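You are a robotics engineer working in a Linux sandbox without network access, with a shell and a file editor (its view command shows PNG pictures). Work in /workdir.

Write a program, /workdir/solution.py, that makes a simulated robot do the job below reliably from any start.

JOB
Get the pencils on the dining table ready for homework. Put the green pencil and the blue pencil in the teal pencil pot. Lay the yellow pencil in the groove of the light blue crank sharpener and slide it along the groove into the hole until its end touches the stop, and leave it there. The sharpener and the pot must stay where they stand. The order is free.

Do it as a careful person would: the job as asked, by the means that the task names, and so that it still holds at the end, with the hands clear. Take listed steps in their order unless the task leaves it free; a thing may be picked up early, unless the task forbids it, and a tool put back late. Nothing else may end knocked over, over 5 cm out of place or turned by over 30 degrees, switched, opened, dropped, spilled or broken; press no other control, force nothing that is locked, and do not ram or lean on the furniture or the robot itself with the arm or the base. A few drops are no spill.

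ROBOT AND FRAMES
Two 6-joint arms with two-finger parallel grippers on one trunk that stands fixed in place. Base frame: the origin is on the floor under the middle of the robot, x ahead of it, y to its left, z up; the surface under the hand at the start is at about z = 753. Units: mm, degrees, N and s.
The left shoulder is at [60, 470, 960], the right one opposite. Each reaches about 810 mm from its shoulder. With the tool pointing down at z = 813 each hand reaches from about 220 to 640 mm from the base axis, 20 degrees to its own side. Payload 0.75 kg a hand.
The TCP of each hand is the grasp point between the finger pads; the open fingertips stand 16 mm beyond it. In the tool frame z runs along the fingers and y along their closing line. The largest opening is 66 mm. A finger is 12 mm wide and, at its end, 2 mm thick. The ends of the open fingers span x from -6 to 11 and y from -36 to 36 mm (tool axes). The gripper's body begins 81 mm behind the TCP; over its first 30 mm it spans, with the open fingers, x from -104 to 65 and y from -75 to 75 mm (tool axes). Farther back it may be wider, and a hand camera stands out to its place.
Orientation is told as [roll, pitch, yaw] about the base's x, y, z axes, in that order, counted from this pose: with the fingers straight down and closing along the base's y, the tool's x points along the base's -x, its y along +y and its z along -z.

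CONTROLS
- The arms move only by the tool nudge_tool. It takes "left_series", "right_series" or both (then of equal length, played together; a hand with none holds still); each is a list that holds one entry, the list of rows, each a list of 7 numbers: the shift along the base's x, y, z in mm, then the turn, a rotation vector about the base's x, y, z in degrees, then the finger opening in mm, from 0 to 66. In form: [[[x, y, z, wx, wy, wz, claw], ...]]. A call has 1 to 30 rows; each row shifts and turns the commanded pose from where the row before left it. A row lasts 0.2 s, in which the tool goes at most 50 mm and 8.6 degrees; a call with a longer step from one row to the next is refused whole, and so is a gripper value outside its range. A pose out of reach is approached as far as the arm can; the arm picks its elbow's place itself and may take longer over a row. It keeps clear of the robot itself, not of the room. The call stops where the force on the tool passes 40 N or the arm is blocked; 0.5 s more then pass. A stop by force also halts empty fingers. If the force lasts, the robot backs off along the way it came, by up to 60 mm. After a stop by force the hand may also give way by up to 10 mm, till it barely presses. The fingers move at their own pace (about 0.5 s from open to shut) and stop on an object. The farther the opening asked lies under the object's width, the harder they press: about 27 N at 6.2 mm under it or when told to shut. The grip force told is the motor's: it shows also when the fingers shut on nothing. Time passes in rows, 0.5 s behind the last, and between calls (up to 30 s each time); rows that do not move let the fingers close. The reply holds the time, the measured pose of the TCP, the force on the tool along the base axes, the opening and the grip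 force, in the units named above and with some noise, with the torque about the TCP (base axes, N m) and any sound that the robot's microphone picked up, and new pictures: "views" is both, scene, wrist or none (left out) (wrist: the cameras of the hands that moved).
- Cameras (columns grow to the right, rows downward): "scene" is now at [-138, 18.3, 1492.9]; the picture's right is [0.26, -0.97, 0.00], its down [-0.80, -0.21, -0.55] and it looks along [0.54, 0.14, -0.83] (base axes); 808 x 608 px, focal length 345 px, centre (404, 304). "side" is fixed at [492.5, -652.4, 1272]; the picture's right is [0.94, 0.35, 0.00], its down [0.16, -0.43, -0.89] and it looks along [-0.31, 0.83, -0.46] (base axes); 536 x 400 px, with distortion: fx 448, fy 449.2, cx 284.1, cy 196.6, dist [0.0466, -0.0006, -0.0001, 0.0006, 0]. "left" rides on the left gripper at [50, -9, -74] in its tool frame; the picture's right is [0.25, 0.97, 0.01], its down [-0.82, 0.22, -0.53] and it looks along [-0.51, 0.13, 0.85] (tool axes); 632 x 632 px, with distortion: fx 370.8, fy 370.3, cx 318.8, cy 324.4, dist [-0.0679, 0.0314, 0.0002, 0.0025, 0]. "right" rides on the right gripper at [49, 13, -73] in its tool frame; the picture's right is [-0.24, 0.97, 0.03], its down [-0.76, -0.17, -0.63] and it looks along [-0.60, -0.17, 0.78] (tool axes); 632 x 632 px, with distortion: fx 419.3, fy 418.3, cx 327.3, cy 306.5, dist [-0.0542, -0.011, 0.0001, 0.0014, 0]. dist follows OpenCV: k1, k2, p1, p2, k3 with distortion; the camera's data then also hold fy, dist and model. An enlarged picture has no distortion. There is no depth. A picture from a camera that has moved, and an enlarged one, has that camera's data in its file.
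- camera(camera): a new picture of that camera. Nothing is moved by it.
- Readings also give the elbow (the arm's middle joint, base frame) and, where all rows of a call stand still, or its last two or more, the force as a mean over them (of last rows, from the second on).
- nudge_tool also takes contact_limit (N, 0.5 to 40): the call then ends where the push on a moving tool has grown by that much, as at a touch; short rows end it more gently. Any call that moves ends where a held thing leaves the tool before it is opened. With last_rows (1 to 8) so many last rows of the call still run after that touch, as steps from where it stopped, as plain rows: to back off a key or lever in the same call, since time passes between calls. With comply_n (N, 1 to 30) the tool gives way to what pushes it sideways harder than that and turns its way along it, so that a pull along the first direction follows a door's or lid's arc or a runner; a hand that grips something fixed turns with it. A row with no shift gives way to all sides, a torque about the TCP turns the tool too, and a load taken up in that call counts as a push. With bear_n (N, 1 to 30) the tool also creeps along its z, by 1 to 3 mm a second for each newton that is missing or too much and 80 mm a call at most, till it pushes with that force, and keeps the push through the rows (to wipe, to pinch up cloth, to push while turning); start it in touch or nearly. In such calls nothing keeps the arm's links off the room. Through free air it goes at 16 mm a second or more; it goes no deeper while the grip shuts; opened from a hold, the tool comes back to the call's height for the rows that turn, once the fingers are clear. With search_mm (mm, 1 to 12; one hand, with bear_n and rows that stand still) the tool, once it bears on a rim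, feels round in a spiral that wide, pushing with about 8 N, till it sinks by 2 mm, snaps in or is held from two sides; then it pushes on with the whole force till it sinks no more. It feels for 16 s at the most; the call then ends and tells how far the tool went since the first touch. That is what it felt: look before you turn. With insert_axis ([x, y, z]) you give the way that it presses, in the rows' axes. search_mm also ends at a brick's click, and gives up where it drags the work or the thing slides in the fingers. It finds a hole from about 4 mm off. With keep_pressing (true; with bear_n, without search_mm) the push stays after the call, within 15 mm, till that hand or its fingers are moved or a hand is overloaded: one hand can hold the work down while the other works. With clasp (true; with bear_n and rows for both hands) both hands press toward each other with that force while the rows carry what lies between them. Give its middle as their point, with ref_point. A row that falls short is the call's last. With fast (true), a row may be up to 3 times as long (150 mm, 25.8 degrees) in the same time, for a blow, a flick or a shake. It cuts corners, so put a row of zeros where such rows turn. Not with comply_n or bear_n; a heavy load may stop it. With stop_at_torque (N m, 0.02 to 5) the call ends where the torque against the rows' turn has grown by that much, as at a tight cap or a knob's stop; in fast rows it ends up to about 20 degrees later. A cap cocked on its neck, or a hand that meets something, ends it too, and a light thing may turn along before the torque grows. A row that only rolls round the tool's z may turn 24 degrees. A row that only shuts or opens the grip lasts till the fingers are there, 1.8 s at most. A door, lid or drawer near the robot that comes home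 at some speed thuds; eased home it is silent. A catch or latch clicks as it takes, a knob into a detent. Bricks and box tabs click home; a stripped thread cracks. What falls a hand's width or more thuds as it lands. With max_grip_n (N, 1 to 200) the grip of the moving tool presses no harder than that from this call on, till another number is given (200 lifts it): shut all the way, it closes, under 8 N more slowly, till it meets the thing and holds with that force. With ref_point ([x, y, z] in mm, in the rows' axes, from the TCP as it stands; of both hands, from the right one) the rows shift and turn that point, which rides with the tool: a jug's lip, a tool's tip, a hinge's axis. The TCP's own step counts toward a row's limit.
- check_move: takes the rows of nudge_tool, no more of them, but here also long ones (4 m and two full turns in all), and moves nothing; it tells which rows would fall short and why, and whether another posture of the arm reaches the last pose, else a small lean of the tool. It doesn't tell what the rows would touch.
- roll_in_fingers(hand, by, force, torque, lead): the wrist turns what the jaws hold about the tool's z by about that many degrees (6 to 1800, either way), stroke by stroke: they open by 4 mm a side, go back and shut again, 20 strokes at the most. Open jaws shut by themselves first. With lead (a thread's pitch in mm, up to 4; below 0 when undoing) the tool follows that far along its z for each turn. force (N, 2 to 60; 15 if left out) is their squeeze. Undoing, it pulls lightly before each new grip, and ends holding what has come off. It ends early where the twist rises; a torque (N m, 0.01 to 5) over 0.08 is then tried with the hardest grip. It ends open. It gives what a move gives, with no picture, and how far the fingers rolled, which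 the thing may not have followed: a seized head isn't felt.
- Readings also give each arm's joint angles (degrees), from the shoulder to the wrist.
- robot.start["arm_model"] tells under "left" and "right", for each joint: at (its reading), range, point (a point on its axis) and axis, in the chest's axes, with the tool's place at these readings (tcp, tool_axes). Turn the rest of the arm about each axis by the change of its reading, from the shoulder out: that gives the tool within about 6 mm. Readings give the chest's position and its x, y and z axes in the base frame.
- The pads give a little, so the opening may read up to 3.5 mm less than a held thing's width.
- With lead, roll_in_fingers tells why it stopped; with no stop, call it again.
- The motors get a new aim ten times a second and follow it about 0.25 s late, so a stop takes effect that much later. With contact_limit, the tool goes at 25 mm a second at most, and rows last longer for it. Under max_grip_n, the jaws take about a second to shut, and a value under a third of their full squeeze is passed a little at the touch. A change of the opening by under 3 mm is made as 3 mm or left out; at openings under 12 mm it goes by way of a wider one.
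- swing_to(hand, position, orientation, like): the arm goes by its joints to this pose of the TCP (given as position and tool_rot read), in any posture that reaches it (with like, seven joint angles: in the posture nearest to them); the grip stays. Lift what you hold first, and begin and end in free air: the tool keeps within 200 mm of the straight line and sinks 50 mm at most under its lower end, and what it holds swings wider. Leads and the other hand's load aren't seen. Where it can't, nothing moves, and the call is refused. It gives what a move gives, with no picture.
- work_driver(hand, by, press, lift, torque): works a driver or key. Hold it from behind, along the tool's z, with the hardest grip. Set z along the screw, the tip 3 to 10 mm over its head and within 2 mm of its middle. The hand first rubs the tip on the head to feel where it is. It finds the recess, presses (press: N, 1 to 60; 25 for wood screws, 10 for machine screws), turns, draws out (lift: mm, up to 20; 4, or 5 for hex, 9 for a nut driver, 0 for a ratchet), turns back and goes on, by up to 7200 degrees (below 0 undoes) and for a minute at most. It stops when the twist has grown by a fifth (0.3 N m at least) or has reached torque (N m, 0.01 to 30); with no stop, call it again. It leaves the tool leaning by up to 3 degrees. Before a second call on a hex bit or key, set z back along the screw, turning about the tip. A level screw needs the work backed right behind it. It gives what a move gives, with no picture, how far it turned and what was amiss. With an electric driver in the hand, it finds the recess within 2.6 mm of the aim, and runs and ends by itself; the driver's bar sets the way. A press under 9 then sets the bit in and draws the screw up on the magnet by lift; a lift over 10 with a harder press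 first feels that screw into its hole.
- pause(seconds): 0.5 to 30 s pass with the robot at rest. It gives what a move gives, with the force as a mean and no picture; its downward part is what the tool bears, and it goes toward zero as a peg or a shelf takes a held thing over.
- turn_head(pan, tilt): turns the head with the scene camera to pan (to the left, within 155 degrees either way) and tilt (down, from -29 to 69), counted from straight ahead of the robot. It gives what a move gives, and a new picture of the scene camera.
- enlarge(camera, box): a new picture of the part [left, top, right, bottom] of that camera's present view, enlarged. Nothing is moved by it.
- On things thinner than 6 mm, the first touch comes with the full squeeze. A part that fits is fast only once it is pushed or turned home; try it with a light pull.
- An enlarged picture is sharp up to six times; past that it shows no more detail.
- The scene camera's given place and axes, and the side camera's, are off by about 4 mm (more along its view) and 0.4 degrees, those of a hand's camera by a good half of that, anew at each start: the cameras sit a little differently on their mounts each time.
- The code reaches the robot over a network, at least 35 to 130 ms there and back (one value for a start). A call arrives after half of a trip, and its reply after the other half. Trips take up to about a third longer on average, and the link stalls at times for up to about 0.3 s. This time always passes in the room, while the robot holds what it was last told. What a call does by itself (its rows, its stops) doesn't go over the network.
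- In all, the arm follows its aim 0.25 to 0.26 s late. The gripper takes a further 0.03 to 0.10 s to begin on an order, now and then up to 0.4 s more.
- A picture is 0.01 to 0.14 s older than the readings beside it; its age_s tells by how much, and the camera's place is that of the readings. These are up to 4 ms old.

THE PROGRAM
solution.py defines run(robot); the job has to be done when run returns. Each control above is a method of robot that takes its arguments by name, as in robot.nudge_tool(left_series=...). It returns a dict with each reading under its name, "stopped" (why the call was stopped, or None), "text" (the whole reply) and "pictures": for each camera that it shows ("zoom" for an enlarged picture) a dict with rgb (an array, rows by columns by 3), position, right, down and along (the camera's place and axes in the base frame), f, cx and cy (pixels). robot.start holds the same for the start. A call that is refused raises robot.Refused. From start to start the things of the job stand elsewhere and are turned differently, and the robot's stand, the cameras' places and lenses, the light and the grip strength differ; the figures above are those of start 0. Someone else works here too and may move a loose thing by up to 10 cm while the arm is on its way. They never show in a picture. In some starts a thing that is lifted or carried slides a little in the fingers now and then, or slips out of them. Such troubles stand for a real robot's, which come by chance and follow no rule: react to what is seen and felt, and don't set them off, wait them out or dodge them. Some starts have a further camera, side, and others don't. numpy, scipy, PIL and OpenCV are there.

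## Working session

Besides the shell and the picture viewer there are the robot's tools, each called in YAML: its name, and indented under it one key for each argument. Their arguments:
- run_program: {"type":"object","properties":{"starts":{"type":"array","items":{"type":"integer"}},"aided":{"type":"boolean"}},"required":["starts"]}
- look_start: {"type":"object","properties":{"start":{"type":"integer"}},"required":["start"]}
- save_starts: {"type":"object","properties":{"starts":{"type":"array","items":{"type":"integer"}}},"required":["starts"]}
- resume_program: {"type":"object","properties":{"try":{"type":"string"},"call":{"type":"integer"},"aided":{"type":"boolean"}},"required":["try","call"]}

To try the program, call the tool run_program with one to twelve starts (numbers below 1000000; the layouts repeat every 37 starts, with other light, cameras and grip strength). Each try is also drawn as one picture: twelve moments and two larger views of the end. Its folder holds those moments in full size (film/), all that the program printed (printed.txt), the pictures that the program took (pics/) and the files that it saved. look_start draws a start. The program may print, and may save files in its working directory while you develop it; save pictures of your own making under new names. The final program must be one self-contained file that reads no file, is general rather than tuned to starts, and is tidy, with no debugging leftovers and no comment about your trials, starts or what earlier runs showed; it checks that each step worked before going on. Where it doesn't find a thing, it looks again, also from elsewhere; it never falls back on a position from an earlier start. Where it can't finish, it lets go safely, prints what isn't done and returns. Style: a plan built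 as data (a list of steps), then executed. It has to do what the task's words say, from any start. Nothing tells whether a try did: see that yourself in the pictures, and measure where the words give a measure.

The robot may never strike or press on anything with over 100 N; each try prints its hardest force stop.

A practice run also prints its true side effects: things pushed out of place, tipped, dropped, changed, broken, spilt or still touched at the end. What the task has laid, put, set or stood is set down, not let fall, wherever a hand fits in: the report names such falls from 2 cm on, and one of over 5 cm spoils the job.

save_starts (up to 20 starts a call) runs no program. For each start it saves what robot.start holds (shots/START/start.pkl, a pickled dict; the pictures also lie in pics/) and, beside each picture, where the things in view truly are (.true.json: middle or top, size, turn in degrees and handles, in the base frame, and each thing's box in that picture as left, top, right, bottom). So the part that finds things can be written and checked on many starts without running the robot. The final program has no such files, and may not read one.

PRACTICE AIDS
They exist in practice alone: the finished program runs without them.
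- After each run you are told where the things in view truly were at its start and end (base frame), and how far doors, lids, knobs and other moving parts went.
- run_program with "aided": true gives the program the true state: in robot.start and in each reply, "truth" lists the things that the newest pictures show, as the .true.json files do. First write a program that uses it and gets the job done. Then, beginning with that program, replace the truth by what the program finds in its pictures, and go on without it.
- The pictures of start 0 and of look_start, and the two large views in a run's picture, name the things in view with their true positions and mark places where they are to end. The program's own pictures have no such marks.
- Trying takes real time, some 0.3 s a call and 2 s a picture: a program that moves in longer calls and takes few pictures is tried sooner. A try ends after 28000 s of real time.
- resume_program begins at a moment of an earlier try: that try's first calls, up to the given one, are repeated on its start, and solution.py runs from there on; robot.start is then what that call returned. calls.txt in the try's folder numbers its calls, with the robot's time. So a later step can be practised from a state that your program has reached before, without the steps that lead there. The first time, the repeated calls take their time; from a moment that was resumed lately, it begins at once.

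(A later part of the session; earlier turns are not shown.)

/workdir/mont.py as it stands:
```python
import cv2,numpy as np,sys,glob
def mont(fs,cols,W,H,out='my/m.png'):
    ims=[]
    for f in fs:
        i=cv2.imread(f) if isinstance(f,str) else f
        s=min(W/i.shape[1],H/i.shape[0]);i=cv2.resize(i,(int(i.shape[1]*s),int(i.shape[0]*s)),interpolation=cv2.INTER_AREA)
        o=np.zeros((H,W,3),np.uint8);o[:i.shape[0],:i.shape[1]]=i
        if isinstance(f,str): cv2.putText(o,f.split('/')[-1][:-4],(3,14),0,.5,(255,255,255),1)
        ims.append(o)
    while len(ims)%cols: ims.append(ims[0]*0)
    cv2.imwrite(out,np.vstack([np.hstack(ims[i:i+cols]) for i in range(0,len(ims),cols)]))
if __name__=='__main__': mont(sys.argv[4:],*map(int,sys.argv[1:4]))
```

```bash
cd /workdir && cat src/g_*.py; cat dev/hook.py; cat dev/record.py; cat build.sh
```

```text
# ---------------------------------------------------------------------------- actions

class Worker:
    """The looks, moves and checks that the steps of the plan are made of."""

    HEAD_VIEWS = [(0, 53), (20, 45), (-20, 62)]
    LOOKOUTS = [(350, 140, 0), (430, 60, 0), (480, 200, 0), (440, 120, 70), (330, 40, -40)]    # x, y outward, turn
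    PARKED = np.array([250.0, 450.0, 1060.0])
    MIRROR = {"left": np.array([1, 1, 1]), "right": np.array([1, -1, 1])}
    PUSH_HEIGHT, PUSH_PITCH = 3.6, 6.0

    def __init__(self, robot):
        self.robot = robot
        self.arms = {side: Arm(robot, side) for side in SIDES}
        self.world = World(self.arms)
        self.planner = Planner(self.world)
        self.scene, self.parked, self.stopped_at = None, set(), {}
        for side in SIDES:
            self.world.see(side, Picture(robot.start["pictures"][side]))

    # Moving.

    def held_by(self, side):
        return next((name for name in PENCILS if self.world.rides_on(name) == side), None)

    def park(self, side):
        if side in self.parked:
            return
        arm, rest = self.arms[side], Pose(self.PARKED * self.MIRROR[side], FINGERS_DOWN)
        if self.world.corner is not None:
            arm.follow(self.planner.route(side, rest, arm.width, self.held_by(side)), 40)
        arm.swing_to(rest)
        self.parked.add(side)

    def travel(self, side, target, opening):
        self.park(SIDES[side == SIDES[0]])
        arm, name = self.arms[side], self.held_by(side)
        waypoints = self.planner.route(side, target, max(opening, arm.width), name)
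        self.parked.discard(side)
        arm.opening = opening
        arm.follow(waypoints, 25 if name else 40)

    def move_by(self, side, shift):
        self.arms[side].follow(self.planner.line(side, self.world.pose(side), shift), 12)

    def move_to(self, side, target):
        self.arms[side].follow([self.world.joints_for(side, target)], 8)

    def inch_to(self, side, target):
        self.arms[side].inch(self.world.joints_for(side, target))

    def lower_to(self, side, target, point, near=0.4):
        """The last millimetres down, until a point of the tool is there or held up; give the gap left."""
        def gap():
            return (self.world.pose(side).out(point) - target.out(point))[2]

        unmet = 0.0
        for share in (0.4, 0, 0, 0, 0):
            if gap() < near or unmet > 3:
                break
            wanted = share * gap()
            self.inch_to(side, target.shifted(UP * wanted))
            unmet += max(gap() - wanted - 4 * share, 0)
        return gap()

    # Looking.

    def zoom(self, points):
        pixels = self.scene.pixel(self.world.camera("scene", self.scene).into(points))
        box = np.clip([pixels.min(0), pixels.max(0)], 0, self.scene.size).ravel()
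        return Picture(self.robot.enlarge(camera="scene", box=box.astype(int).tolist())["pictures"]["zoom"])

    def overview(self):
        return self.zoom(self.world.pose("table").out(np.stack(grid([200, 700], [-340, 380], [0, 100]), -1)))

    def close_up(self, name):
        middle = self.world.pose(name).out(SHAPES[name].MIDDLE)
        picture = self.zoom(middle + np.stack(grid([-130, 130], [-120, 120], [0]), -1))
        return picture, self.world.see("scene", picture)

    def look(self, side, *names, needed=True):
        """Look with a hand's camera and check that the named things are where they were."""
        before = {name: self.world.pose(name).out(SHAPES[name].MIDDLE) for name in names}
        seats = self.world.seats
        for _ in range(2):
            matches = self.world.see(side, self.arms[side].picture())
            missing = [name for name in names if name not in matches]
            if not (missing and needed):
                break
        else:
            raise Trouble(f"the {side} camera does not show the {TITLES[missing[0]]}")
        for name in names:
            moved = norm(self.world.pose(name).out(SHAPES[name].MIDDLE) - before[name]) > 8
            if self.world.seats[name] is not seats[name] and (
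                    moved or dot(self.world.seats[name].near.R[:, 0], seats[name].near.R[:, 0]) < 0.98):
                raise Trouble(f"the {TITLES[name]} is not where it was")
        return not missing

    def look_round(self, side, enough):
        """Look down on the table from one place after another until enough is known."""
        for x, y, turn in self.LOOKOUTS:
            mirror = self.MIRROR[side]
            target = self.world.pose("table") @ Pose(mirror * [x, y, 250], rot(UP * turn * mirror[1]) @ FINGERS_DOWN)
            if not enough():
                self.travel(side, target, WIDE_OPEN)
                picture = self.arms[side].picture()
                self.world.see(side, picture)
                for name in PENCILS:
                    self.world.find_in_pot(name, side, picture)
                    self.world.find_in_groove(name, side, picture)
                if not enough():
                    self.world.see(side, picture, search=PENCILS)

    def survey(self):
        """Clear the hands away and find out anew where everything is."""
        world = self.world
        for side in SIDES:
            self.park(side)
        for name, shape in SOLIDS.items():
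            world.loosen(name, shape.FREE)
        for pan, tilt in self.HEAD_VIEWS:
            if self.scene is None:
                self.scene = Picture(self.robot.turn_head(pan=pan, tilt=tilt)["pictures"]["scene"])
            for name in PENCILS:
                world.forget(name)
            overview = self.overview()
            found = world.see("scene", overview, search=SOLIDS)
            world.find_table_corner(overview)
            if all(name in found for name in SOLIDS):
                break
            self.scene = None
        else:
            raise Trouble("the pot and the sharpener are not both in view")
        picture, _ = self.close_up("pot")
        for name in PENCILS:
            world.find_in_pot(name, "scene", picture)
        picture, _ = self.close_up("sharpener")
        for name in PENCILS:
            world.find_in_groove(name, "scene", picture)
        world.see("scene", overview, search=PENCILS)
        for name in PENCILS:
            if world.rides_on(name) == "table":
                self.close_up(name)

    def find(self, name):
        for side in SIDES:
            self.look_round(side, lambda: name in self.world.seats)
        if name not in self.world.seats:
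            raise Trouble(f"the {TITLES[name]} is nowhere to be seen")

    # Handling pencils.

    def view(self, name, grasp):
        """Look at a pencil from above, with the hand turned as it will be for the grasp."""
        world, shape, side = self.world, PENCILS[name], grasp.side
        self.look_round(side, lambda: world.doubt(("mount", side)) < 1.3)
        facing = (world.pose(name) @ shape.ends[grasp.end] @ grasp.grip).R
        self.travel(side, Pose(world.pose(name).out(shape.MIDDLE), facing) @ Pose([15, 0, -185]), WIDE_OPEN)
        self.look(side, name)
        world.see("scene", self.overview(), search=SOLIDS)

    def pick_up(self, name, grasp):
        """Come down astride the pencil, shut the fingers and lift it."""
        world, shape, side, arm = self.world, PENCILS[name], grasp.side, self.arms[grasp.side]

        def astride(gap):
            return (world.pose(name) @ shape.ends[grasp.end] @ grasp.grip).shifted(gap * grasp.way)

        self.travel(side, astride(45), grasp.opening)
        self.look(side, name)
        for gap in (24, 11):
            self.inch_to(side, astride(gap))
            self.look(side, name, needed=False)
        if self.planner.room(astride(0), grasp.opening, name) < -2:
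            raise Trouble(f"the hand has no room at the {TITLES[name]}")
        if self.lower_to(side, astride(0), Fingers.END) > 4:
            raise Trouble(f"something holds the {side} hand up")
        arm.set_fingers(SHUT)
        if not arm.holds_pencil():
            raise Trouble(f"the fingers missed the {TITLES[name]}")
        world.take(name, side)
        self.move_by(side, 32 * grasp.way)
        self.look(side, name)

    def put_down(self, name, goal):
        """Carry the held pencil over its place, lower it until it rests and let it go."""
        world, shape, side = self.world, PENCILS[name], self.world.rides_on(name)
        end = "tail" if world.seated(name).R[0, 0] > 0 else "point"
        watched = [goal.on] if goal.on in SOLIDS else []

        def grip():
            return (world.seated(name) @ shape.ends[end]).inverse()

        def over(gap):
            return (world.pose(goal.on) @ place @ grip()).shifted(UP * gap)

        def aside():
            wanted = world.pose(goal.on) @ place @ shape.ends[end]
            return norm((wanted.out(shape.axis()) - world.pose(name).out(shape.axis()))[:, :2]).max()

        def look():
            self.look(side, *watched, needed=False)
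            if not self.arms[side].holds_pencil():
                raise Trouble(f"the {TITLES[name]} has slipped out of the fingers")

        world.see("scene", self.overview(), search=SOLIDS)
        for _ in range(3):
            planned, (_, place) = grip(), self.planner.best_place(side, name, grip(), goal, end)
            if place is None:
                raise Trouble(f"the {TITLES[name]} has no place in reach")
            self.travel(side, over(goal.descent), SHUT)
            look()
            self.close_up(name)
            if norm(rotvec(grip().R @ planned.R.T)) < 5:
                break
        for gap in goal.halts:
            self.inch_to(side, over(gap))
            look()
            if aside() < goal.play:
                break
        else:
            raise Trouble(f"the {TITLES[name]} does not come in line with its place")
        if gap > 20:
            self.arms[side].follow(self.planner.line(side, over(gap), UP * (15 - gap)), 10)
        if self.lower_to(side, over(0), world.seated(name).out(shape.MIDDLE), goal.play / 2) > 3 + goal.play:
            raise Trouble(f"something holds the {TITLES[name]} up")
        self.arms[side].set_fingers(LET_GO)
        world.hand_over(name, goal.on, 3 * Pencil.FREE)
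        self.move_by(side, -40 * world.pose(side).R[:, 2])

    def effort(self, name, place):
        """How awkward it is just now to get a pencil to a place."""
        if name not in self.world.seats:
            return np.inf
        if self.is_in(name, place):
            return 0.0
        grasp = self.planner.best_grasp(name, self.planner.goal(name, place))
        return grasp.cost if grasp else 100.0

    def bring(self, name, place):
        """Take a pencil to the pot or the sharpener, or to a handier spot if it lies badly for that."""
        self.find(name)
        if self.is_in(name, place):
            return
        goal, grasp = self.planner.next_move(name, place)
        lying = self.world.pose(name)
        try:
            self.view(name, grasp)
            grasp = self.planner.best_grasp(name, goal, [grasp.side]) or grasp
            self.pick_up(name, grasp)
        except Trouble:
            self.planner.failed_grasps.append((grasp.side, lying @ PENCILS[name].ends[grasp.end] @ grasp.grip))
            raise
        self.put_down(name, goal)

    def slide_to_stop(self, name, _):
        """Push the pencil's tail with shut fingers, in short steps, until it goes no farther."""
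        world, shape = self.world, PENCILS[name]
        tip = np.array([Fingers.FRONT, 0, Fingers.TIP])
        home = SHARPENER.STOP * world.scale("sharpener") - shape.length * world.scale(name)

        def pushing(x, rise=0.0):
            at = Pose([x, 0, world.groove_floor() + self.PUSH_HEIGHT + rise], tool_axes(self.PUSH_PITCH))
            return world.pose("sharpener") @ at @ Pose(-tip)

        def tail():
            return world.seated(name).p[0]

        def tip_at():
            at = world.pose("sharpener").into(world.pose(side).out(tip))
            return at - UP * (world.groove_floor() + self.PUSH_HEIGHT)

        side = min(SIDES, key=lambda side: self.planner.strain(side, pushing(home)))
        self.travel(side, pushing(SHARPENER.MOUTH - 5, 45), SHUT)
        self.look(side, "sharpener", name)
        first = min(tail(), SHARPENER.MOUTH)
        self.move_to(side, pushing(first - 24, 18))
        for back, rise in ((16, 7), (9, 1.5)):
            self.inch_to(side, pushing(first - back, rise))
            self.look(side, name)
        stood, resists = [], False
        while not resists and len(stood) < 40 and tip_at()[0] < home + 5:
            at = tip_at()
            step = np.clip((home - at[0]) / 2, 1.0, 6.0)
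            if at[0] < SHARPENER.MOUTH - 1 < at[0] + step and np.abs(at[1:]).max() > 1.6:
                step = 0
            stood.append(world.pose("sharpener").p)
            self.inch_to(side, pushing(at[0] + step))
            world.loosen(name, [8, 1, 0, 0, 0, 1])
            world.loosen("sharpener", [0.7, 0.2, 0, 0, 0, 0.1])
            self.look(side, name, *["sharpener"] * int(at[0] + step > SHARPENER.MOUTH - 10))
            given_way = -world.pose("sharpener").into(np.median(stood[-5:], 0))[0]
            resists = given_way > (0.5 if tail() > home - 2 else 1.5)
        self.move_by(side, world.pose("sharpener").R @ [-22, 0, 14])
        world.loosen(name, [10, 1, 0, 0, 0, 1])
        self.look(side, "sharpener", name)
        if not resists or tail() < home - 3:
            raise Trouble(f"the {TITLES[name]} has not reached the stop")
        self.stopped_at[name] = tail()

    def let_go(self):
        """Back the hands off whatever they are at, and lay down what they hold."""
        world = self.world
        for side, arm in self.arms.items():
            name, lift = self.held_by(side), 35
            if name and not arm.holds_pencil():
                world.forget(name)
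                name = None
            if side in self.parked or world.corner is None:
                continue
            if name:
                over_pot = world.pose("pot").into(world.pose(name).out(PENCILS[name].axis(10)))
                if norm(over_pot[:, :2]).min() < POT.RIM:
                    lift = max(lift, POT.HEIGHT + 20 - over_pot[:, 2].min())
            elif arm.opening == SHUT and arm.width > 2.5:
                arm.set_fingers(min(arm.width + 10, WIDE_OPEN))
            self.move_by(side, UP * lift)
            if name:
                arm.swing_to(arm.reading)
                self.put_down(name, self.planner.table_goal(name, self.planner.pot_goal(name)))

    # Checks, by the last survey.

    def is_in(self, name, place):
        return self.world.rides_on(name) == place

    def is_at_stop(self, name, place):
        return self.is_in(name, place) and self.world.seated(name).p[0] > self.stopped_at.get(name, np.inf) - 3
_R = [None]; _W = [None]; _T = []
def _note(*a):
    _T.append("%d " % (len(_R[0].log) - 1) + " ".join(str(v) for v in a))
def _plain(seats):
    return {n: (s.on, s.near.p, s.near.R, s.pivot) for n, s in seats.items()}
def _snap(w):
    return dict(x=w.x.copy(), P=w.P.astype(np.float64), seats=_plain(w.seats), votes=dict(w.votes), lf={s: (p.p, p.R) for s, p in w.looked_from.items()},
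                corner=None if w.corner is None else (w.corner.p, w.corner.R), arms={s: (a.reading.p, a.reading.R, a.q, a.width) for s, a in w.arms.items()})
def _state(w, side):
    t = w.pose(side); out = ["tipz %.1f" % (min(t.out([x, y * w.arms[side].width / 2, Fingers.TIP])[2] for x in (Fingers.BACK, Fingers.FRONT) for y in (-1, 1)) - w.pose("table").p[2]), "w %.1f" % w.arms[side].width]
    for n in w.seats:
        rel = w.pose(n).into(t.out(Fingers.END)); on = w.rides_on(n)
        if n in PENCILS and on == side:
            s = w.seated(n); out.append("%s in hand %s pitch %.1f yaw %.1f" % (n[0], rel.round(1), np.degrees(np.arcsin(s.R[2, 0])), np.degrees(np.arcsin(s.R[1, 0]))))
            f = "sharpener" if n == "yellow" else "pot"; e = w.pose(f).into(w.pose(n).out(PENCILS[n].axis()))
            if norm(e[:, :2]).min() < 40: out.append("ends %s %s" % (e[0].round(1), e[1].round(1)))
        elif n in PENCILS and on == "table" and PENCILS[n].distance(rel) < 60: out.append("%s %s" % (n[0], rel.round(1)))
        elif n in PENCILS and on == "sharpener":
            out.append("tail %s tip %s sh %s" % (w.seated(n).p.round(2), w.pose("sharpener").into(t.out([Fingers.FRONT, 0, Fingers.TIP])).round(1), w.seated("sharpener").p[:2].round(1)))
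    return " ".join(out)
_see = World.see
def see(self, source, picture, search=(), **kw):
    before = _snap(self); seats = self.seats; t = time.time()
    m = _see(self, source, picture, search, **kw)
    _R[0].events.append(dict(call=picture.call, source=source, search=list(search), kw=kw, before=before, after=_snap(self), found=list(m)))
    _note(" see", source, "".join(n[0].upper() if n in self.seats and self.seats[n] is not seats.get(n) else n[0] for n in m), _state(self, source) if source in SIDES else "")
    return m
World.see = see
_pinit = Picture.__init__
def _pi(self, data):
    _pinit(self, data); self.call = len(_R[0].log) - 1 if _R[0] else 0
Picture.__init__ = _pi
def _wrap(name):
    f = getattr(Worker, name)
    def g(self, *a, **k):
        _W[0] = self
        extra = ["%s %s %s o%d c%.1f" % (x.side, x.end, np.r_[x.grip.out(Fingers.END)[0], Rotation.from_matrix(x.grip.R @ np.diag([1, -1, -1])).as_euler('ZXY', degrees=True) * [1, 1, -1]].round(), x.opening, x.cost) for x in a if isinstance(x, Grasp)]
        _note(name, *[x for x in a if isinstance(x, str)], *[x.on for x in a if isinstance(x, Goal)], *extra)
        try:
            r = f(self, *a, **k)
        except Trouble as e:
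            _note("TROUBLE", e); raise
        if name == "lower_to": _note(" ->", _state(self.world, a[0]))
        if name == "survey": _note(" ->", {n: self.world.rides_on(n) for n in PENCILS})
        return r
    setattr(Worker, name, g)
for _n in "survey pick_up put_down lower_to slide_to_stop let_go".split(): _wrap(_n)
_inch = Arm.inch
def inch(self, q):
    p = self.reading.p; q0 = self.q; _inch(self, q); _note("  inch", (self.kin.pose(q).p - p).round(1), "miss", (self.reading.p - self.kin.pose(q).p).round(1))
    _R[0].inches.append((q0, q, self.q, self._lead()))
Arm.inch = inch
TRIES = 4
_run = run
def run(robot):
    _R[0] = Recorder(robot); t = time.time()
    try:
        _run(_R[0])
    except Exception:
        traceback.print_exc()
    _R[0].save(); open("trace.txt", "w").write("\n".join(_T) + "\nreal %.0f s\n" % (time.time() - t))
import pickle, time, traceback
np.set_printoptions(precision=2, suppress=True, linewidth=200)
def _strip(r):
    r = dict(r)
    r["pictures"] = {c: {k: v for k, v in p.items() if k != "rgb"} for c, p in (r.get("pictures") or {}).items()}
    return r
class Recorder:
    def __init__(self, robot):
        self.robot, self.start = robot, robot.start
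        self.log = [("start", {}, _strip(robot.start))]
        self.events = []; self.inches = []
    def __getattr__(self, name):
        f = getattr(self.robot, name)
        if name == "Refused":
            return f
        def call(**kw):
            r = f(**kw)
            self.log.append((name, kw, _strip(r)))
            return r
        return call
    def save(self):
        pickle.dump((self.log, self.events), open("log.pkl", "wb")); pickle.dump(self.inches, open("inches.pkl", "wb"))
#!/bin/bash
# usage: build.sh [extra files...]
cd /workdir
python3 - "$@" <<'PY'
import glob,sys
parts=[open(f).read().rstrip('\n') for f in sorted(glob.glob('src/*.py'))+sys.argv[1:]]
open('solution.py','w').write('\n\n\n'.join(parts)+'\n')
open('core.py','w').write('\n\n\n'.join(parts[:len(glob.glob('src/*.py'))])+'\n')
PY
python3 -c "import solution" && wc -l solution.py
```

```bash
cd /workdir && ./build.sh dev/record.py dev/hook.py
```

```text
1800 solution.py
```

run_program:
  starts: [1,9,12,4,5,6,7,10]
  aided: true

```text
start 1: the program ran to its end; ended at 295 s after 178 calls; force stops 0; side effects: none; picture: runs/018_start1/film.png
truly, at the start (base frame, mm): coloured pencil middle [430.0, -181.0, 744.0], turned -90.0 degrees; pencil pot middle [499.0, -79.0, 788.0], turned -85.0 degrees; coloured pencil middle [383.0, -141.0, 744.0], turned -67.0 degrees; pencil middle [469.0, -16.0, 744.0], turned 168.0 degrees; sharpener bore top [466.0, 137.0, 790.0], turned -101.0 degrees; crank pencil sharpener middle [487.0, 133.0, 790.0], turned -101.0 degrees; sharpener crank middle [591.0, 114.0, 781.0], turned to -0.0 degrees (shut 0.0, open 360.0)
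truly, at the end (base frame, mm): coloured pencil middle [515.0, -80.0, 806.0], turned -14.0 degrees; pencil pot middle [500.0, -79.0, 788.0], turned -85.0 degrees; coloured pencil middle [510.0, -89.0, 806.0], turned -14.0 degrees; pencil middle [464.0, 137.0, 794.0], turned -11.0 degrees; sharpener bore top [466.0, 137.0, 790.0], turned -101.0 degrees
truly, parts that move: sharpener crank turns from 0 (shut) to 360 (open) degrees: -0 at the start, -0 to -0 on the way, 0 at the end
put the green pencil in the pot
put the blue pencil in the pot
lay the yellow pencil in the groove
lay the yellow pencil in the groove
slide the yellow pencil to the stop
All done.

start 9: the program ran to its end; ended at 236 s after 147 calls; force stops 0; side effects: none; picture: runs/018_start9/film.png
truly, at the start (base frame, mm): coloured pencil middle [357.0, -93.0, 757.0], turned -93.0 degrees; pencil pot middle [506.0, -14.0, 801.0], turned -170.0 degrees; coloured pencil middle [421.0, -52.0, 757.0], turned -68.0 degrees; pencil middle [465.0, 90.0, 757.0], turned 38.0 degrees; sharpener bore top [475.0, 215.0, 804.0], turned -101.0 degrees; crank pencil sharpener middle [496.0, 211.0, 804.0], turned -101.0 degrees; sharpener crank middle [600.0, 191.0, 794.0], turned to -0.0 degrees (shut 0.0, open 360.0)
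truly, at the end (base frame, mm): coloured pencil middle [517.0, -14.0, 817.0], turned 5.0 degrees; pencil pot middle [507.0, -14.0, 801.0], turned -170.0 degrees; coloured pencil middle [521.0, -5.0, 820.0], turned 11.0 degrees; pencil middle [474.0, 215.0, 807.0], turned -11.0 degrees; sharpener bore top [476.0, 215.0, 804.0], turned -101.0 degrees
truly, parts that move: sharpener crank turns from 0 (shut) to 360 (open) degrees: -0 at the start, -0 to -0 on the way, 0 at the end
put the green pencil in the pot
put the blue pencil in the pot
lay the yellow pencil in the groove
slide the yellow pencil to the stop
All done.

start 12: the program ran to its end; ended at 342 s after 191 calls; force stops 0; side effects: none; picture: runs/018_start12/film.png
truly, at the start (base frame, mm): coloured pencil middle [332.0, -191.0, 752.0], turned -64.0 degrees; pencil pot middle [365.0, -71.0, 796.0], turned 96.0 degrees; coloured pencil middle [279.0, 12.0, 752.0], turned -35.0 degrees; pencil middle [390.0, -11.0, 752.0], turned -11.0 degrees; sharpener bore top [430.0, 103.0, 798.0], turned -80.0 degrees; crank pencil sharpener middle [451.0, 107.0, 798.0], turned -80.0 degrees; sharpener crank middle [555.0, 125.0, 788.0], turned to -0.0 degrees (shut 0.0, open 360.0)
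truly, at the end (base frame, mm): coloured pencil middle [381.0, -66.0, 813.0], turned -23.0 degrees; pencil pot middle [365.0, -71.0, 796.0], turned 96.0 degrees; coloured pencil middle [373.0, -78.0, 811.0], turned 147.0 degrees; pencil middle [430.0, 103.0, 802.0], turned 10.0 degrees; sharpener bore top [432.0, 103.0, 798.0], turned -80.0 degrees
truly, parts that move: sharpener crank turns from 0 (shut) to 360 (open) degrees: -0 at the start, -0 to -0 on the way, 0 at the end
put the blue pencil in the pot
put the green pencil in the pot
  the green pencil is not where it was
lay the yellow pencil in the groove
slide the yellow pencil to the stop
put the green pencil in the pot
put the green pencil in the pot
All done.

start 4: the program ran to its end; ended at 431 s after 257 calls; force stops 0; side effects: none; picture: runs/018_start4/film.png
truly, at the start (base frame, mm): coloured pencil middle [355.0, -188.0, 749.0], turned -151.0 degrees; pencil pot middle [434.0, -81.0, 793.0], turned -105.0 degrees; coloured pencil middle [298.0, 37.0, 749.0], turned 93.0 degrees; pencil middle [352.0, 6.0, 749.0], turned 88.0 degrees; sharpener bore top [413.0, 123.0, 796.0], turned -87.0 degrees; crank pencil sharpener middle [434.0, 124.0, 796.0], turned -87.0 degrees; sharpener crank middle [540.0, 130.0, 786.0], turned to -0.0 degrees (shut 0.0, open 360.0)
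truly, at the end (base frame, mm): coloured pencil middle [428.0, -72.0, 809.0], turned 124.0 degrees; pencil pot middle [434.0, -81.0, 793.0], turned -105.0 degrees; coloured pencil middle [416.0, -77.0, 812.0], turned 131.0 degrees; pencil middle [412.0, 123.0, 799.0], turned 3.0 degrees; sharpener bore top [414.0, 123.0, 796.0], turned -87.0 degrees
truly, parts that move: sharpener crank turns from 0 (shut) to 360 (open) degrees: -0 at the start, -0 to -0 on the way, 0 at the end
put the blue pencil in the pot
  the left camera does not show the blue pencil
put the green pencil in the pot
put the blue pencil in the pot
lay the yellow pencil in the groove
  the yellow pencil does not come in line with its place
lay the yellow pencil in the groove
  something holds the yellow pencil up
lay the yellow pencil in the groove
slide the yellow pencil to the stop
All done.

start 5: the program ran to its end; ended at 229 s after 140 calls; force stops 0; side effects: none; picture: runs/018_start5/film.png
truly, at the start (base frame, mm): coloured pencil middle [442.0, -235.0, 758.0], turned -104.0 degrees; pencil pot middle [533.0, -146.0, 802.0], turned -90.0 degrees; coloured pencil middle [339.0, -213.0, 758.0], turned 90.0 degrees; pencil middle [400.0, 10.0, 758.0], turned -115.0 degrees; sharpener bore top [525.0, 42.0, 804.0], turned -106.0 degrees; crank pencil sharpener middle [546.0, 36.0, 804.0], turned -106.0 degrees
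truly, at the end (base frame, mm): coloured pencil middle [542.0, -162.0, 820.0], turned -14.0 degrees; pencil pot middle [533.0, -146.0, 802.0], turned -90.0 degrees; coloured pencil middle [535.0, -135.0, 818.0], turned 93.0 degrees; pencil middle [524.0, 43.0, 808.0], turned -16.0 degrees; sharpener bore top [526.0, 42.0, 804.0], turned -106.0 degrees
truly, parts that move: sharpener crank turns from 0 (shut) to 360 (open) degrees: -0 at the start, -0 to -0 on the way, -0 at the end
put the blue pencil in the pot
put the green pencil in the pot
lay the yellow pencil in the groove
slide the yellow pencil to the stop
All done.

start 6: the program ran to its end; ended at 303 s after 171 calls; force stops 0; side effects: none; picture: runs/018_start6/film.png
truly, at the start (base frame, mm): coloured pencil middle [435.0, -163.0, 745.0], turned -120.0 degrees; pencil pot middle [484.0, -38.0, 789.0], turned 121.0 degrees; coloured pencil middle [356.0, 8.0, 745.0], turned -27.0 degrees; pencil middle [425.0, 92.0, 745.0], turned -2.0 degrees; sharpener bore top [457.0, 190.0, 792.0], turned -102.0 degrees; crank pencil sharpener middle [478.0, 185.0, 792.0], turned -102.0 degrees; sharpener crank middle [582.0, 164.0, 782.0], turned to -0.0 degrees (shut 0.0, open 360.0)
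truly, at the end (base frame, mm): coloured pencil middle [494.0, -33.0, 805.0], turned 5.0 degrees; pencil pot middle [485.0, -38.0, 789.0], turned 121.0 degrees; coloured pencil middle [503.0, -45.0, 809.0], turned -170.0 degrees; pencil middle [407.0, 200.0, 795.0], turned -11.0 degrees; sharpener bore top [457.0, 190.0, 792.0], turned -102.0 degrees
truly, parts that move: sharpener crank turns from 0 (shut) to 360 (open) degrees: -0 at the start, -0 to -0 on the way, -0 at the end
put the green pencil in the pot
put the blue pencil in the pot
  the blue pencil is not where it was
lay the yellow pencil in the groove
slide the yellow pencil to the stop
  the left camera does not show the yellow pencil
slide the yellow pencil to the stop
  the left camera does not show the yellow pencil
put the blue pencil in the pot
slide the yellow pencil to the stop
  the left camera does not show the yellow pencil
slide the yellow pencil to the stop
  the left camera does not show the yellow pencil
Not done: slide the yellow pencil to the stop

start 7: the program ran to its end; ended at 337 s after 196 calls; force stops 0; side effects: none; picture: runs/018_start7/film.png
truly, at the start (base frame, mm): coloured pencil middle [451.0, -170.0, 746.0], turned 74.0 degrees; pencil pot middle [542.0, -9.0, 790.0], turned -88.0 degrees; coloured pencil middle [365.0, -102.0, 746.0], turned 115.0 degrees; pencil middle [460.0, 64.0, 746.0], turned 108.0 degrees; sharpener bore top [485.0, 188.0, 792.0], turned -93.0 degrees; crank pencil sharpener middle [506.0, 187.0, 792.0], turned -93.0 degrees; sharpener crank middle [612.0, 182.0, 783.0], turned to -0.0 degrees (shut 0.0, open 360.0)
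truly, at the end (base frame, mm): coloured pencil middle [551.0, -20.0, 807.0], turned -2.0 degrees; pencil pot middle [540.0, -10.0, 790.0], turned -88.0 degrees; coloured pencil middle [553.0, 1.0, 808.0], turned 74.0 degrees; pencil middle [443.0, 190.0, 796.0], turned -3.0 degrees; sharpener bore top [485.0, 188.0, 792.0], turned -93.0 degrees
truly, parts that move: sharpener crank turns from 0 (shut) to 360 (open) degrees: -0 at the start, -0 to -0 on the way, 0 at the end
put the blue pencil in the pot
put the green pencil in the pot
  the green pencil has no place in reach
put the green pencil in the pot
lay the yellow pencil in the groove
slide the yellow pencil to the stop
  the left camera does not show the yellow pencil
slide the yellow pencil to the stop
  the left camera does not show the yellow pencil
slide the yellow pencil to the stop
  the left camera does not show the yellow pencil
slide the yellow pencil to the stop
  the left camera does not show the yellow pencil
Not done: slide the yellow pencil to the stop

start 10: the program ran to its end; ended at 246 s after 146 calls; force stops 0; side effects: none; picture: runs/018_start10/film.png
truly, at the start (base frame, mm): coloured pencil middle [484.0, -212.0, 758.0], turned 33.0 degrees; pencil pot middle [499.0, -124.0, 802.0], turned -150.0 degrees; coloured pencil middle [382.0, -16.0, 758.0], turned 125.0 degrees; pencil middle [369.0, 105.0, 758.0], turned 58.0 degrees; sharpener bore top [499.0, 168.0, 804.0], turned -104.0 degrees; crank pencil sharpener middle [519.0, 163.0, 804.0], turned -104.0 degrees; sharpener crank middle [622.0, 137.0, 795.0], turned to -0.0 degrees (shut 0.0, open 360.0)
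truly, at the end (base frame, mm): coloured pencil middle [492.0, -115.0, 818.0], turned -81.0 degrees; pencil pot middle [499.0, -124.0, 802.0], turned -150.0 degrees; coloured pencil middle [518.0, -128.0, 822.0], turned -27.0 degrees; pencil middle [497.0, 169.0, 808.0], turned -14.0 degrees; sharpener bore top [499.0, 168.0, 804.0], turned -104.0 degrees
truly, parts that move: sharpener crank turns from 0 (shut) to 360 (open) degrees: -0 at the start, -0 to -0 on the way, -0 at the end
lay the yellow pencil in the groove
slide the yellow pencil to the stop
put the blue pencil in the pot
put the green pencil in the pot
All done.
```

```bash
cd /workdir; cat tc.sh; grep -n "TROUBLE\|slide_to_stop\|put_down" runs/018_start6/trace.txt | head -30;  grep -n "TROUBLE\|slide_to_stop\|put_down" runs/018_start7/trace.txt | head -30; grep -n "TROUBLE\|slide_to_stop\|put_down" runs/018_start4/trace.txt | head -30; cat rv.py
```

```text
#!/bin/bash
# compact trace: tc.sh RUN from to
awk -v a=$2 -v b=$3 '$1>=a && $1<=b' runs/$1/trace.txt | grep -v "${4:-see scene}" | sed 's/ see left//; s/ see right//; s/ w [0-9.]*//' | awk '/inch/{printf "%s ", $0; next}1' | tr -s ' '
25:23 put_down green pot
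47:48 TROUBLE the blue pencil is not where it was
70:72 put_down yellow sharpener
90:93 slide_to_stop yellow sharpener
93:97 TROUBLE the left camera does not show the yellow pencil
102:105 slide_to_stop yellow sharpener
105:109 TROUBLE the left camera does not show the yellow pencil
128:132 put_down blue pot
144:149 slide_to_stop yellow sharpener
147:153 TROUBLE the left camera does not show the yellow pencil
155:160 slide_to_stop yellow sharpener
158:164 TROUBLE the left camera does not show the yellow pencil
25:23 put_down blue pot
56:55 put_down green pot
60:60 TROUBLE the green pencil has no place in reach
62:62 put_down green table
95:96 put_down green pot
125:128 put_down yellow sharpener
148:152 slide_to_stop yellow sharpener
151:156 TROUBLE the left camera does not show the yellow pencil
159:163 slide_to_stop yellow sharpener
162:167 TROUBLE the left camera does not show the yellow pencil
170:174 slide_to_stop yellow sharpener
173:178 TROUBLE the left camera does not show the yellow pencil
181:185 slide_to_stop yellow sharpener
184:189 TROUBLE the left camera does not show the yellow pencil
17:15 TROUBLE the left camera does not show the blue pencil
42:40 put_down green pot
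72:73 put_down blue pot
103:106 put_down yellow sharpener
117:120 TROUBLE the yellow pencil does not come in line with its place
119:122 put_down yellow table
149:153 put_down yellow sharpener
163:167 TROUBLE something holds the yellow pencil up
165:169 put_down yellow table
197:201 put_down yellow sharpener
213:217 slide_to_stop yellow sharpener
# review: python3 rv.py RUN call [call...]   (-r: redo the match with the present code)
from off import *
def restore(W,A,s):
    W.x,W.P,W.votes=s['x'].copy(),s['P'].copy(),dict(s['votes'])
    W.seats={n:Seat(o,Pose(p,R),pv) for n,(o,p,R,pv) in s['seats'].items()};W.looked_from={k:Pose(*v) for k,v in s['lf'].items()}
    W.corner=None if s['corner'] is None else Pose(*s['corner'])
    for k,(p,R,q,w) in s['arms'].items(): A[k].reading,A[k].q,A[k].width=Pose(p,R),q,w
def event(d,call,which=0,key='before'):
    log,ev=load(d);A=fake_arms(log);W=World(A);e=[e for e in ev if e['call']==call][which];restore(W,A,e[key])
    return W,e,pic(d,log,call,'zoom' if e['source']=='scene' else e['source']),log
if __name__=='__main__':
    a=sys.argv[1:];size=500;ims=[]
    if a[0].startswith('-'): size=int(a.pop(0)[1:])
    for c in a:
        if '_' in c: d='runs/'+c;continue
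        W,e,p,log=event(d,int(c),-1);m=W.see(e['source'],p,e['search'],**e['kw'])
        print(c,e['source'],e['found'],list(m),errors(W,truth_at(log,int(c))))
        im=overlay(W,e['source'],p,m);cv2.putText(im,c,(5,25),0,1,(255,255,255),2);ims.append(im)
    mont(ims,min(len(ims),max(1600//size,2)),size,size)
```

```bash
cd /workdir && python3 rv.py -630 018_start6 96 018_start7 155; ./tc.sh 018_start6 72 97; ./tc.sh 018_start7 128 156
```

```text
96 left ['sharpener'] ['sharpener'] s(4.5 0.3 0.5 |0.1) p(4.1 0.2 0.5) g(9.5 0.0 1.8 |1.5) y(5.1 -0.0 0.9 |-0.5) b(5.0 0.7 1.0 |-0.4)
155 left ['sharpener'] ['sharpener'] s(-8.1 3.7 1.7 |1.0) p(-6.2 4.1 1.7) g(-1.3 3.2 2.5 |2.1) b(-3.9 4.9 1.5 |-1.9) y(-8.2 2.8 1.1 |0.3)
72 y tipz 28.7 y in hand [12.6 -0.2 -3.2] pitch 5.7 yaw -0.7
72 put_down yellow sharpener
75 sy tipz 83.7 y in hand [-3.7 -0.3 -4. ] pitch 12.5 yaw -0.1 ends [-91.3 1.4 87.7] [12. 0.2 75.6]
78 sy tipz 80.2 y in hand [-3.7 -0.4 -4.6] pitch 13.5 yaw 0.2 ends [-108.4 0.6 85.9] [-4.4 -0.6 84.3]
80 inch [ -0.1 -0.1 -15.5] miss [ 0.8 -0.9 -0.1] 81 sy tipz 65.3 y in hand [-3.5 -0.4 -4.3] pitch 13.7 yaw 0.2 ends [-107.5 -0.8 70.7] [-3.5 -0.9 70.6]
81 lower_to left
82 inch [ -0.6 1.4 -10.4] miss [ 1.3 -0.8 1.6] 83 inch [-1.2 0.9 -8.4] miss [ 0.5 -0.2 1.2] 84 inch [-0.5 0.2 -1.2] miss [ 0.2 -0.8 1.2] 84 -> tipz 49.3 y in hand [-3.5 -0.4 -4.3] pitch 13.7 yaw 0.2 ends [-108. -0.4 54.8] [-4. 0.8 55.2]
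86 survey
93 -> {'green': 'pot', 'blue': 'table', 'yellow': 'sharpener'}
93 slide_to_stop yellow sharpener
96 s tipz 97.6 tail [-123.98 -0.56 53.36] tip [-86.5 0.4 98.6] sh [482.5 185.3]
97 s tipz 97.5 tail [-123.98 -0.56 53.36] tip [-86.5 0.5 98.6] sh [482.6 185.3]
97 TROUBLE the left camera does not show the yellow pencil
97 let_go
128 py tipz 32.7 y in hand [ 9.8 0. -1.8] pitch -15.6 yaw -0.2
128 put_down yellow sharpener
132 sy tipz 80.8 y in hand [ 9.2 0.1 -1.4] pitch -15.3 yaw -0.1 ends [-108.4 -0.8 83.5] [-4.4 -0.8 83.9]
134 inch [ -0.6 0.8 -13.2] miss [ 0.5 -0.7 0.1] 135 sy tipz 67.6 y in hand [ 0.9 0. -0.3] pitch -16.7 yaw -0.3 ends [-100.5 -0.7 69.1] [ 3.5 -0.4 72.7]
136 inch [-8. 0.9 -2. ] miss [-0.7 -0.1 -0.9] 137 sy tipz 64.5 y in hand [ 1.8 0. -0.9] pitch -17.1 yaw -0.3 ends [-111. 0.5 66.8] [-7. -0.5 67.3]
138 inch [ 2.1 -0.4 -1.4] miss [-1.9 -0.3 -0.1] 139 sy tipz 62.8 y in hand [ 2.1 -0. -1. ] pitch -17.0 yaw -0.3 ends [-111.4 -0.4 65.2] [-7.4 -0.4 65. ]
140 inch [ 2.2 0.3 -0.8] miss [ 1.1 -0.8 -0.5] 141 sy tipz 61.5 y in hand [ 2.3 -0.1 -0.9] pitch -16.9 yaw -0.3 ends [-108.1 -0.9 63.8] [-4.1 -1. 63.9]
141 lower_to left
142 inch [-0.8 1.1 -6.2] miss [ 2.4 -0.5 1.5] 143 inch [-2.4 0.5 -5.7] miss [1. 0.2 0.6] 144 inch [-1. -0.2 -0.6] miss [1.3 0.1 0.5] 144 -> tipz 51.5 y in hand [ 2.3 -0.1 -0.9] pitch -16.9 yaw -0.3 ends [-107.8 0. 53.8] [-3.8 -0.1 54.5]
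146 survey
152 -> {'green': 'pot', 'blue': 'pot', 'yellow': 'sharpener'}
152 slide_to_stop yellow sharpener
155 s tipz 97.9 tail [-115.06 0.43 53.41] tip [-87.2 -0. 98.9] sh [497.9 190.7]
156 s tipz 97.9 tail [-115.06 0.43 53.41] tip [-87.2 -0.1 99. ] sh [497.9 190.7]
156 TROUBLE the left camera does not show the yellow pencil
156 let_go
```

View /workdir/my/m.png

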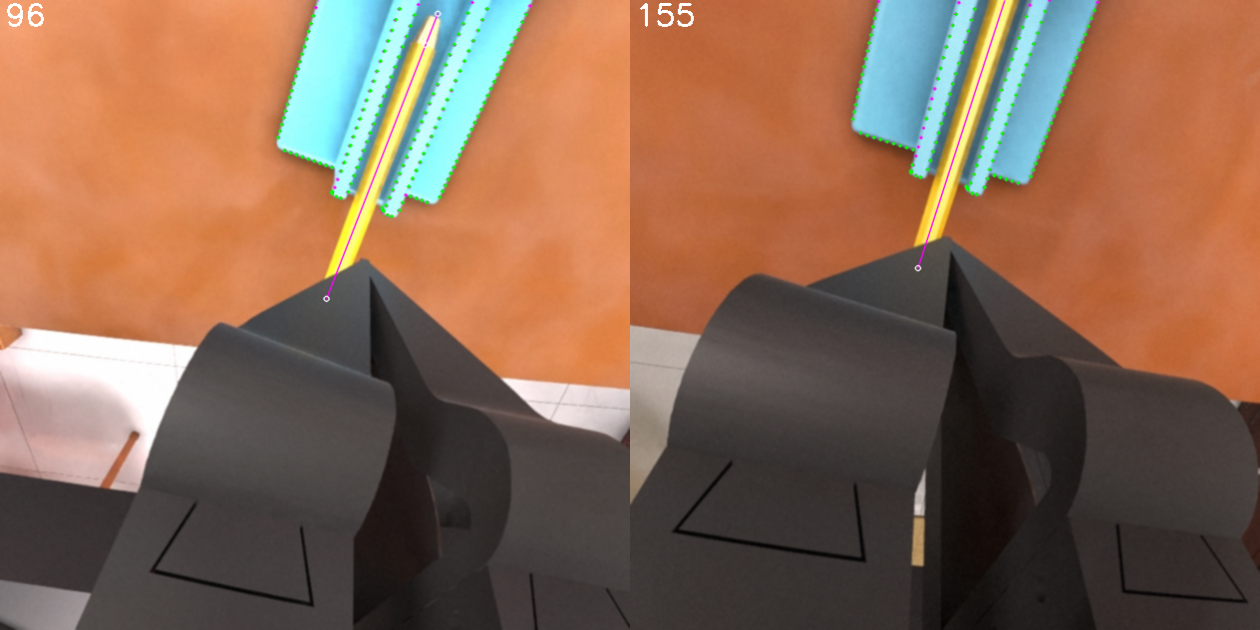

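```bash
cd /workdir && cat tr.py; python3 tr.py 018_start6 "pencil" 66 97; python3 tr.py 018_start7 "pencil" 122 156; cat off.py
```

```text
# truth changes over a run: python3 tr.py RUN
import pickle,sys,numpy as np
log,_=pickle.load(open('runs/'+sys.argv[1]+'/log.pkl','rb'));last={}
names=sys.argv[2].split(',') if len(sys.argv)>2 else ['pencil pot','crank pencil sharpener']
lo,hi=(int(sys.argv[3]),int(sys.argv[4])) if len(sys.argv)>3 else (0,1e9)
for i,(n,kw,r) in enumerate(log):
    if not lo<=i<=hi: continue
    for t in r.get('truth') or []:
        if t['name'] in names:
            v=(t['name'][:8],tuple(t['centre']),t['yaw'],tuple(t['foot_top_z']))
            if v not in last: print(i,*v);last[v]=1
66 pencil (425.0, 92.0, 745.0) -2.0 (742.0, 749.0)
70 pencil (425.0, 91.0, 745.0) -2.0 (742.0, 749.0)
71 pencil (422.0, 95.0, 772.0) -3.0 (764.0, 779.0)
74 pencil (423.0, 198.0, 824.0) -13.0 (814.0, 833.0)
77 pencil (407.0, 200.0, 826.0) -13.0 (822.0, 830.0)
80 pencil (407.0, 199.0, 811.0) -12.0 (806.0, 817.0)
82 pencil (408.0, 200.0, 802.0) -12.0 (797.0, 808.0)
83 pencil (407.0, 200.0, 796.0) -12.0 (790.0, 801.0)
84 pencil (407.0, 200.0, 796.0) -11.0 (790.0, 802.0)
85 pencil (407.0, 200.0, 795.0) -11.0 (792.0, 799.0)
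122 pencil (460.0, 64.0, 746.0) 108.0 (742.0, 750.0)
126 pencil (454.0, 62.0, 746.0) 118.0 (742.0, 750.0)
127 pencil (455.0, 64.0, 778.0) 118.0 (774.0, 782.0)
130 pencil (450.0, 189.0, 826.0) -3.0 (822.0, 831.0)
131 pencil (450.0, 189.0, 826.0) -3.0 (822.0, 830.0)
134 pencil (450.0, 189.0, 813.0) -3.0 (809.0, 818.0)
136 pencil (441.0, 190.0, 809.0) -3.0 (804.0, 814.0)
137 pencil (440.0, 190.0, 809.0) -3.0 (804.0, 814.0)
138 pencil (441.0, 190.0, 807.0) -3.0 (802.0, 812.0)
140 pencil (444.0, 189.0, 806.0) -3.0 (801.0, 811.0)
142 pencil (445.0, 189.0, 802.0) -3.0 (797.0, 806.0)
143 pencil (444.0, 190.0, 797.0) -3.0 (792.0, 801.0)
145 pencil (443.0, 190.0, 796.0) -3.0 (792.0, 800.0)
import pickle, cv2, numpy as np, time, sys, types
from core import *
import core
from mont import mont
np.set_printoptions(precision=2, suppress=True, linewidth=200)
def load(d):
    log, events = pickle.load(open(d + '/log.pkl', 'rb'))
    return log, events
def pic(d, log, i, cam=None):
    ps = log[i][2]['pictures']; cam = cam or next(iter(ps))
    import glob
    fs = sorted(glob.glob(f'{d}/pics/*_{cam}.png'), key=lambda f: int(f.split('/')[-1].split('_')[0]))
    k = sum(cam in l[2]['pictures'] for l in log[i:])
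    return Picture({**ps[cam], 'rgb': cv2.imread(fs[-k])[..., ::-1]})
def fake_arms(log):
    rb = types.SimpleNamespace(start=log[0][2])
    return {s: Arm(rb, s) for s in SIDES}
def truth_at(log, i):
    out = []
    for j in list(range(i, -1, -1)) + list(range(i, len(log))):
        T = log[j][2].get('truth') or []
        for t in T:
            same = [o for o in out if o['name'] == t['name']]
            if not same or (t['name'] == 'coloured pencil' and len(same) < 2 and (any(same[0] is u for u in T) or (sum(u['name'] == t['name'] for u in T) == 2 and t is max((u for u in T if u['name'] == t['name']), key=lambda u: norm(np.subtract(u['centre'], same[0]['centre'])))))): out.append(t)
    return out
def overlay(world, source, picture, matches, k=1):
    im = np.ascontiguousarray(picture.rgb[..., ::-1].clip(0, 255).astype(np.uint8))
    im = cv2.resize(im, None, fx=k, fy=k)
    cam = world.camera(source, picture)
    P = lambda p: tuple(int(v) for v in np.clip(((p + .5) * k - .5) * 16, -1e6, 1e6))
    for n in world.seats:
        seen = cam.inverse() @ world.pose(n)
        if n in SOLIDS:
            for p in picture.pixel(seen.out(SOLIDS[n].outline(seen.inverse().p).points * world.scale(n))): cv2.circle(im, P(p), 16, (255, 0, 255), -1, 16, 4)
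        else:
            s = PENCILS[n]; pts = picture.pixel(seen.out(np.array([[0, 0, 0], [s.painted, 0, 0], [s.length, 0, 0]]) * world.scale(n)))
            cv2.line(im, P(pts[0]), P(pts[2]), (255, 0, 255), 1, 16, 4)
            for p in pts: cv2.circle(im, P(p), 40, (255, 255, 255), 1, 16, 4)
    for n, m in matches.items():
        if isinstance(m, EdgeMatch):
            for p in m.pixels: cv2.circle(im, P(p), 20, (0, 255, 0), -1, 16, 4)
        else:
            for a, b in picture.pixel(m.sides): cv2.line(im, P(a), P(b), (255, 255, 0), 1, 16, 4)
            for p, o in zip(picture.pixel(m.ends), m.open): cv2.circle(im, P(p), 40, (0, 255, 0) if o else (0, 0, 255), -1, 16, 4)
    return im
TN = {'pot': 'pencil pot', 'sharpener': 'crank pencil sharpener', 'yellow': 'pencil', 'green': 'coloured pencil', 'blue': 'coloured pencil'}
def errors(world, truth):
    out = []
    for n in world.seats:
        p = world.pose(n); c = p.p if n in SOLIDS else p.out([PENCILS[n].length / 2, 0, 0])
        ts = [t for t in truth if t['name'] == TN[n]]
        if not ts: continue
        t = min(ts, key=lambda t: norm(np.array(t['centre']) - c))
        tc = np.array(t['centre']); 
        if n in SOLIDS: tc[2] = t['foot_top_z'][0]
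        if norm(c - tc) > 40 and n in('green','blue') and len(ts)<2: continue
        dy = (yaw_of(p.R[:, 0]) - t['yaw'] - (90 if n == 'sharpener' else 0) + 180) % 360 - 180
        out.append('%s(%s%s)' % (n[0], ' '.join('%.1f' % v for v in c - tc), '' if n == 'pot' else ' |%.1f' % dy))
    return ' '.join(out)
if __name__ == '__main__':
  for d in sys.argv[1:]:
    log, _ = load(d); A = fake_arms(log); W = World(A); ims = []; nz = 0
    for i, (name, kw, r) in enumerate(log):
        if 'left_position' in r:
            for a in A.values(): a._read(r)
        if not r['pictures'] or name in ('start', 'turn_head'): continue
        p = pic(d, log, i); src = 'scene' if name == 'enlarge' else next(iter(r['pictures']))
        t = time.time(); m = W.see(src, p, search=nz == 0)
        if nz == 0: W.find_table_corner(p); print(d, 'corner', W.corner.p, yaw_of(W.corner.R[:, 0]))
        nz += 1
        print(i, src, '%.1fs' % (time.time() - t), ''.join(k[0] for k in m), errors(W, truth_at(log, i)))
        im = overlay(W, src, p, m); cv2.putText(im, str(i), (5, 25), 0, 1, (255, 255, 255), 2); ims.append(im); cv2.imwrite(f'my/o{i}.png', im)
    mont(ims, 4, 500, 420)
```

```bash
cd /workdir && python3 rv.py -520 018_start6 72 73 75 018_start7 132 133 135
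```

```text
72 left ['yellow'] ['yellow'] s(4.9 0.1 0.7 |-0.0) p(4.3 0.2 0.7) g(13.8 0.8 4.2 |-0.4) b(5.3 0.8 1.1 |-0.4) y(4.4 0.1 2.3 |1.2)
73 scene ['sharpener', 'pot', 'blue'] ['sharpener', 'pot', 'blue'] s(5.0 -0.0 0.7 |-0.0) p(4.4 0.1 0.7) g(13.9 0.7 4.2 |-0.4) b(5.4 0.7 1.2 |-0.4) y(4.5 0.0 2.3 |1.2)
75 left ['sharpener', 'yellow'] ['sharpener', 'yellow'] s(4.8 0.2 0.6 |0.0) p(4.4 0.2 0.6) g(13.9 0.8 4.1 |-0.4) b(5.4 0.7 1.1 |-0.3) y(21.2 -3.8 0.3 |0.4)
132 left ['sharpener', 'yellow'] ['sharpener', 'yellow'] s(-8.5 4.0 1.2 |1.0) p(-6.2 4.5 1.2) g(-1.3 3.6 2.0 |2.1) b(-3.9 6.7 1.5 |3.5) y(-8.9 3.2 0.9 |1.0)
133 scene ['sharpener'] ['sharpener'] s(-8.5 4.0 1.1 |1.0) p(-6.2 4.5 1.1) g(-1.3 3.6 2.0 |2.1) b(-3.9 6.7 1.4 |3.5) y(-8.9 3.2 0.8 |1.0)
135 left ['sharpener', 'yellow'] ['sharpener', 'yellow'] s(-8.3 3.9 1.1 |1.0) p(-6.1 4.4 1.1) g(-1.2 3.5 2.0 |2.1) b(-3.8 6.7 1.4 |3.5) y(-0.8 3.1 1.0 |1.1)
```

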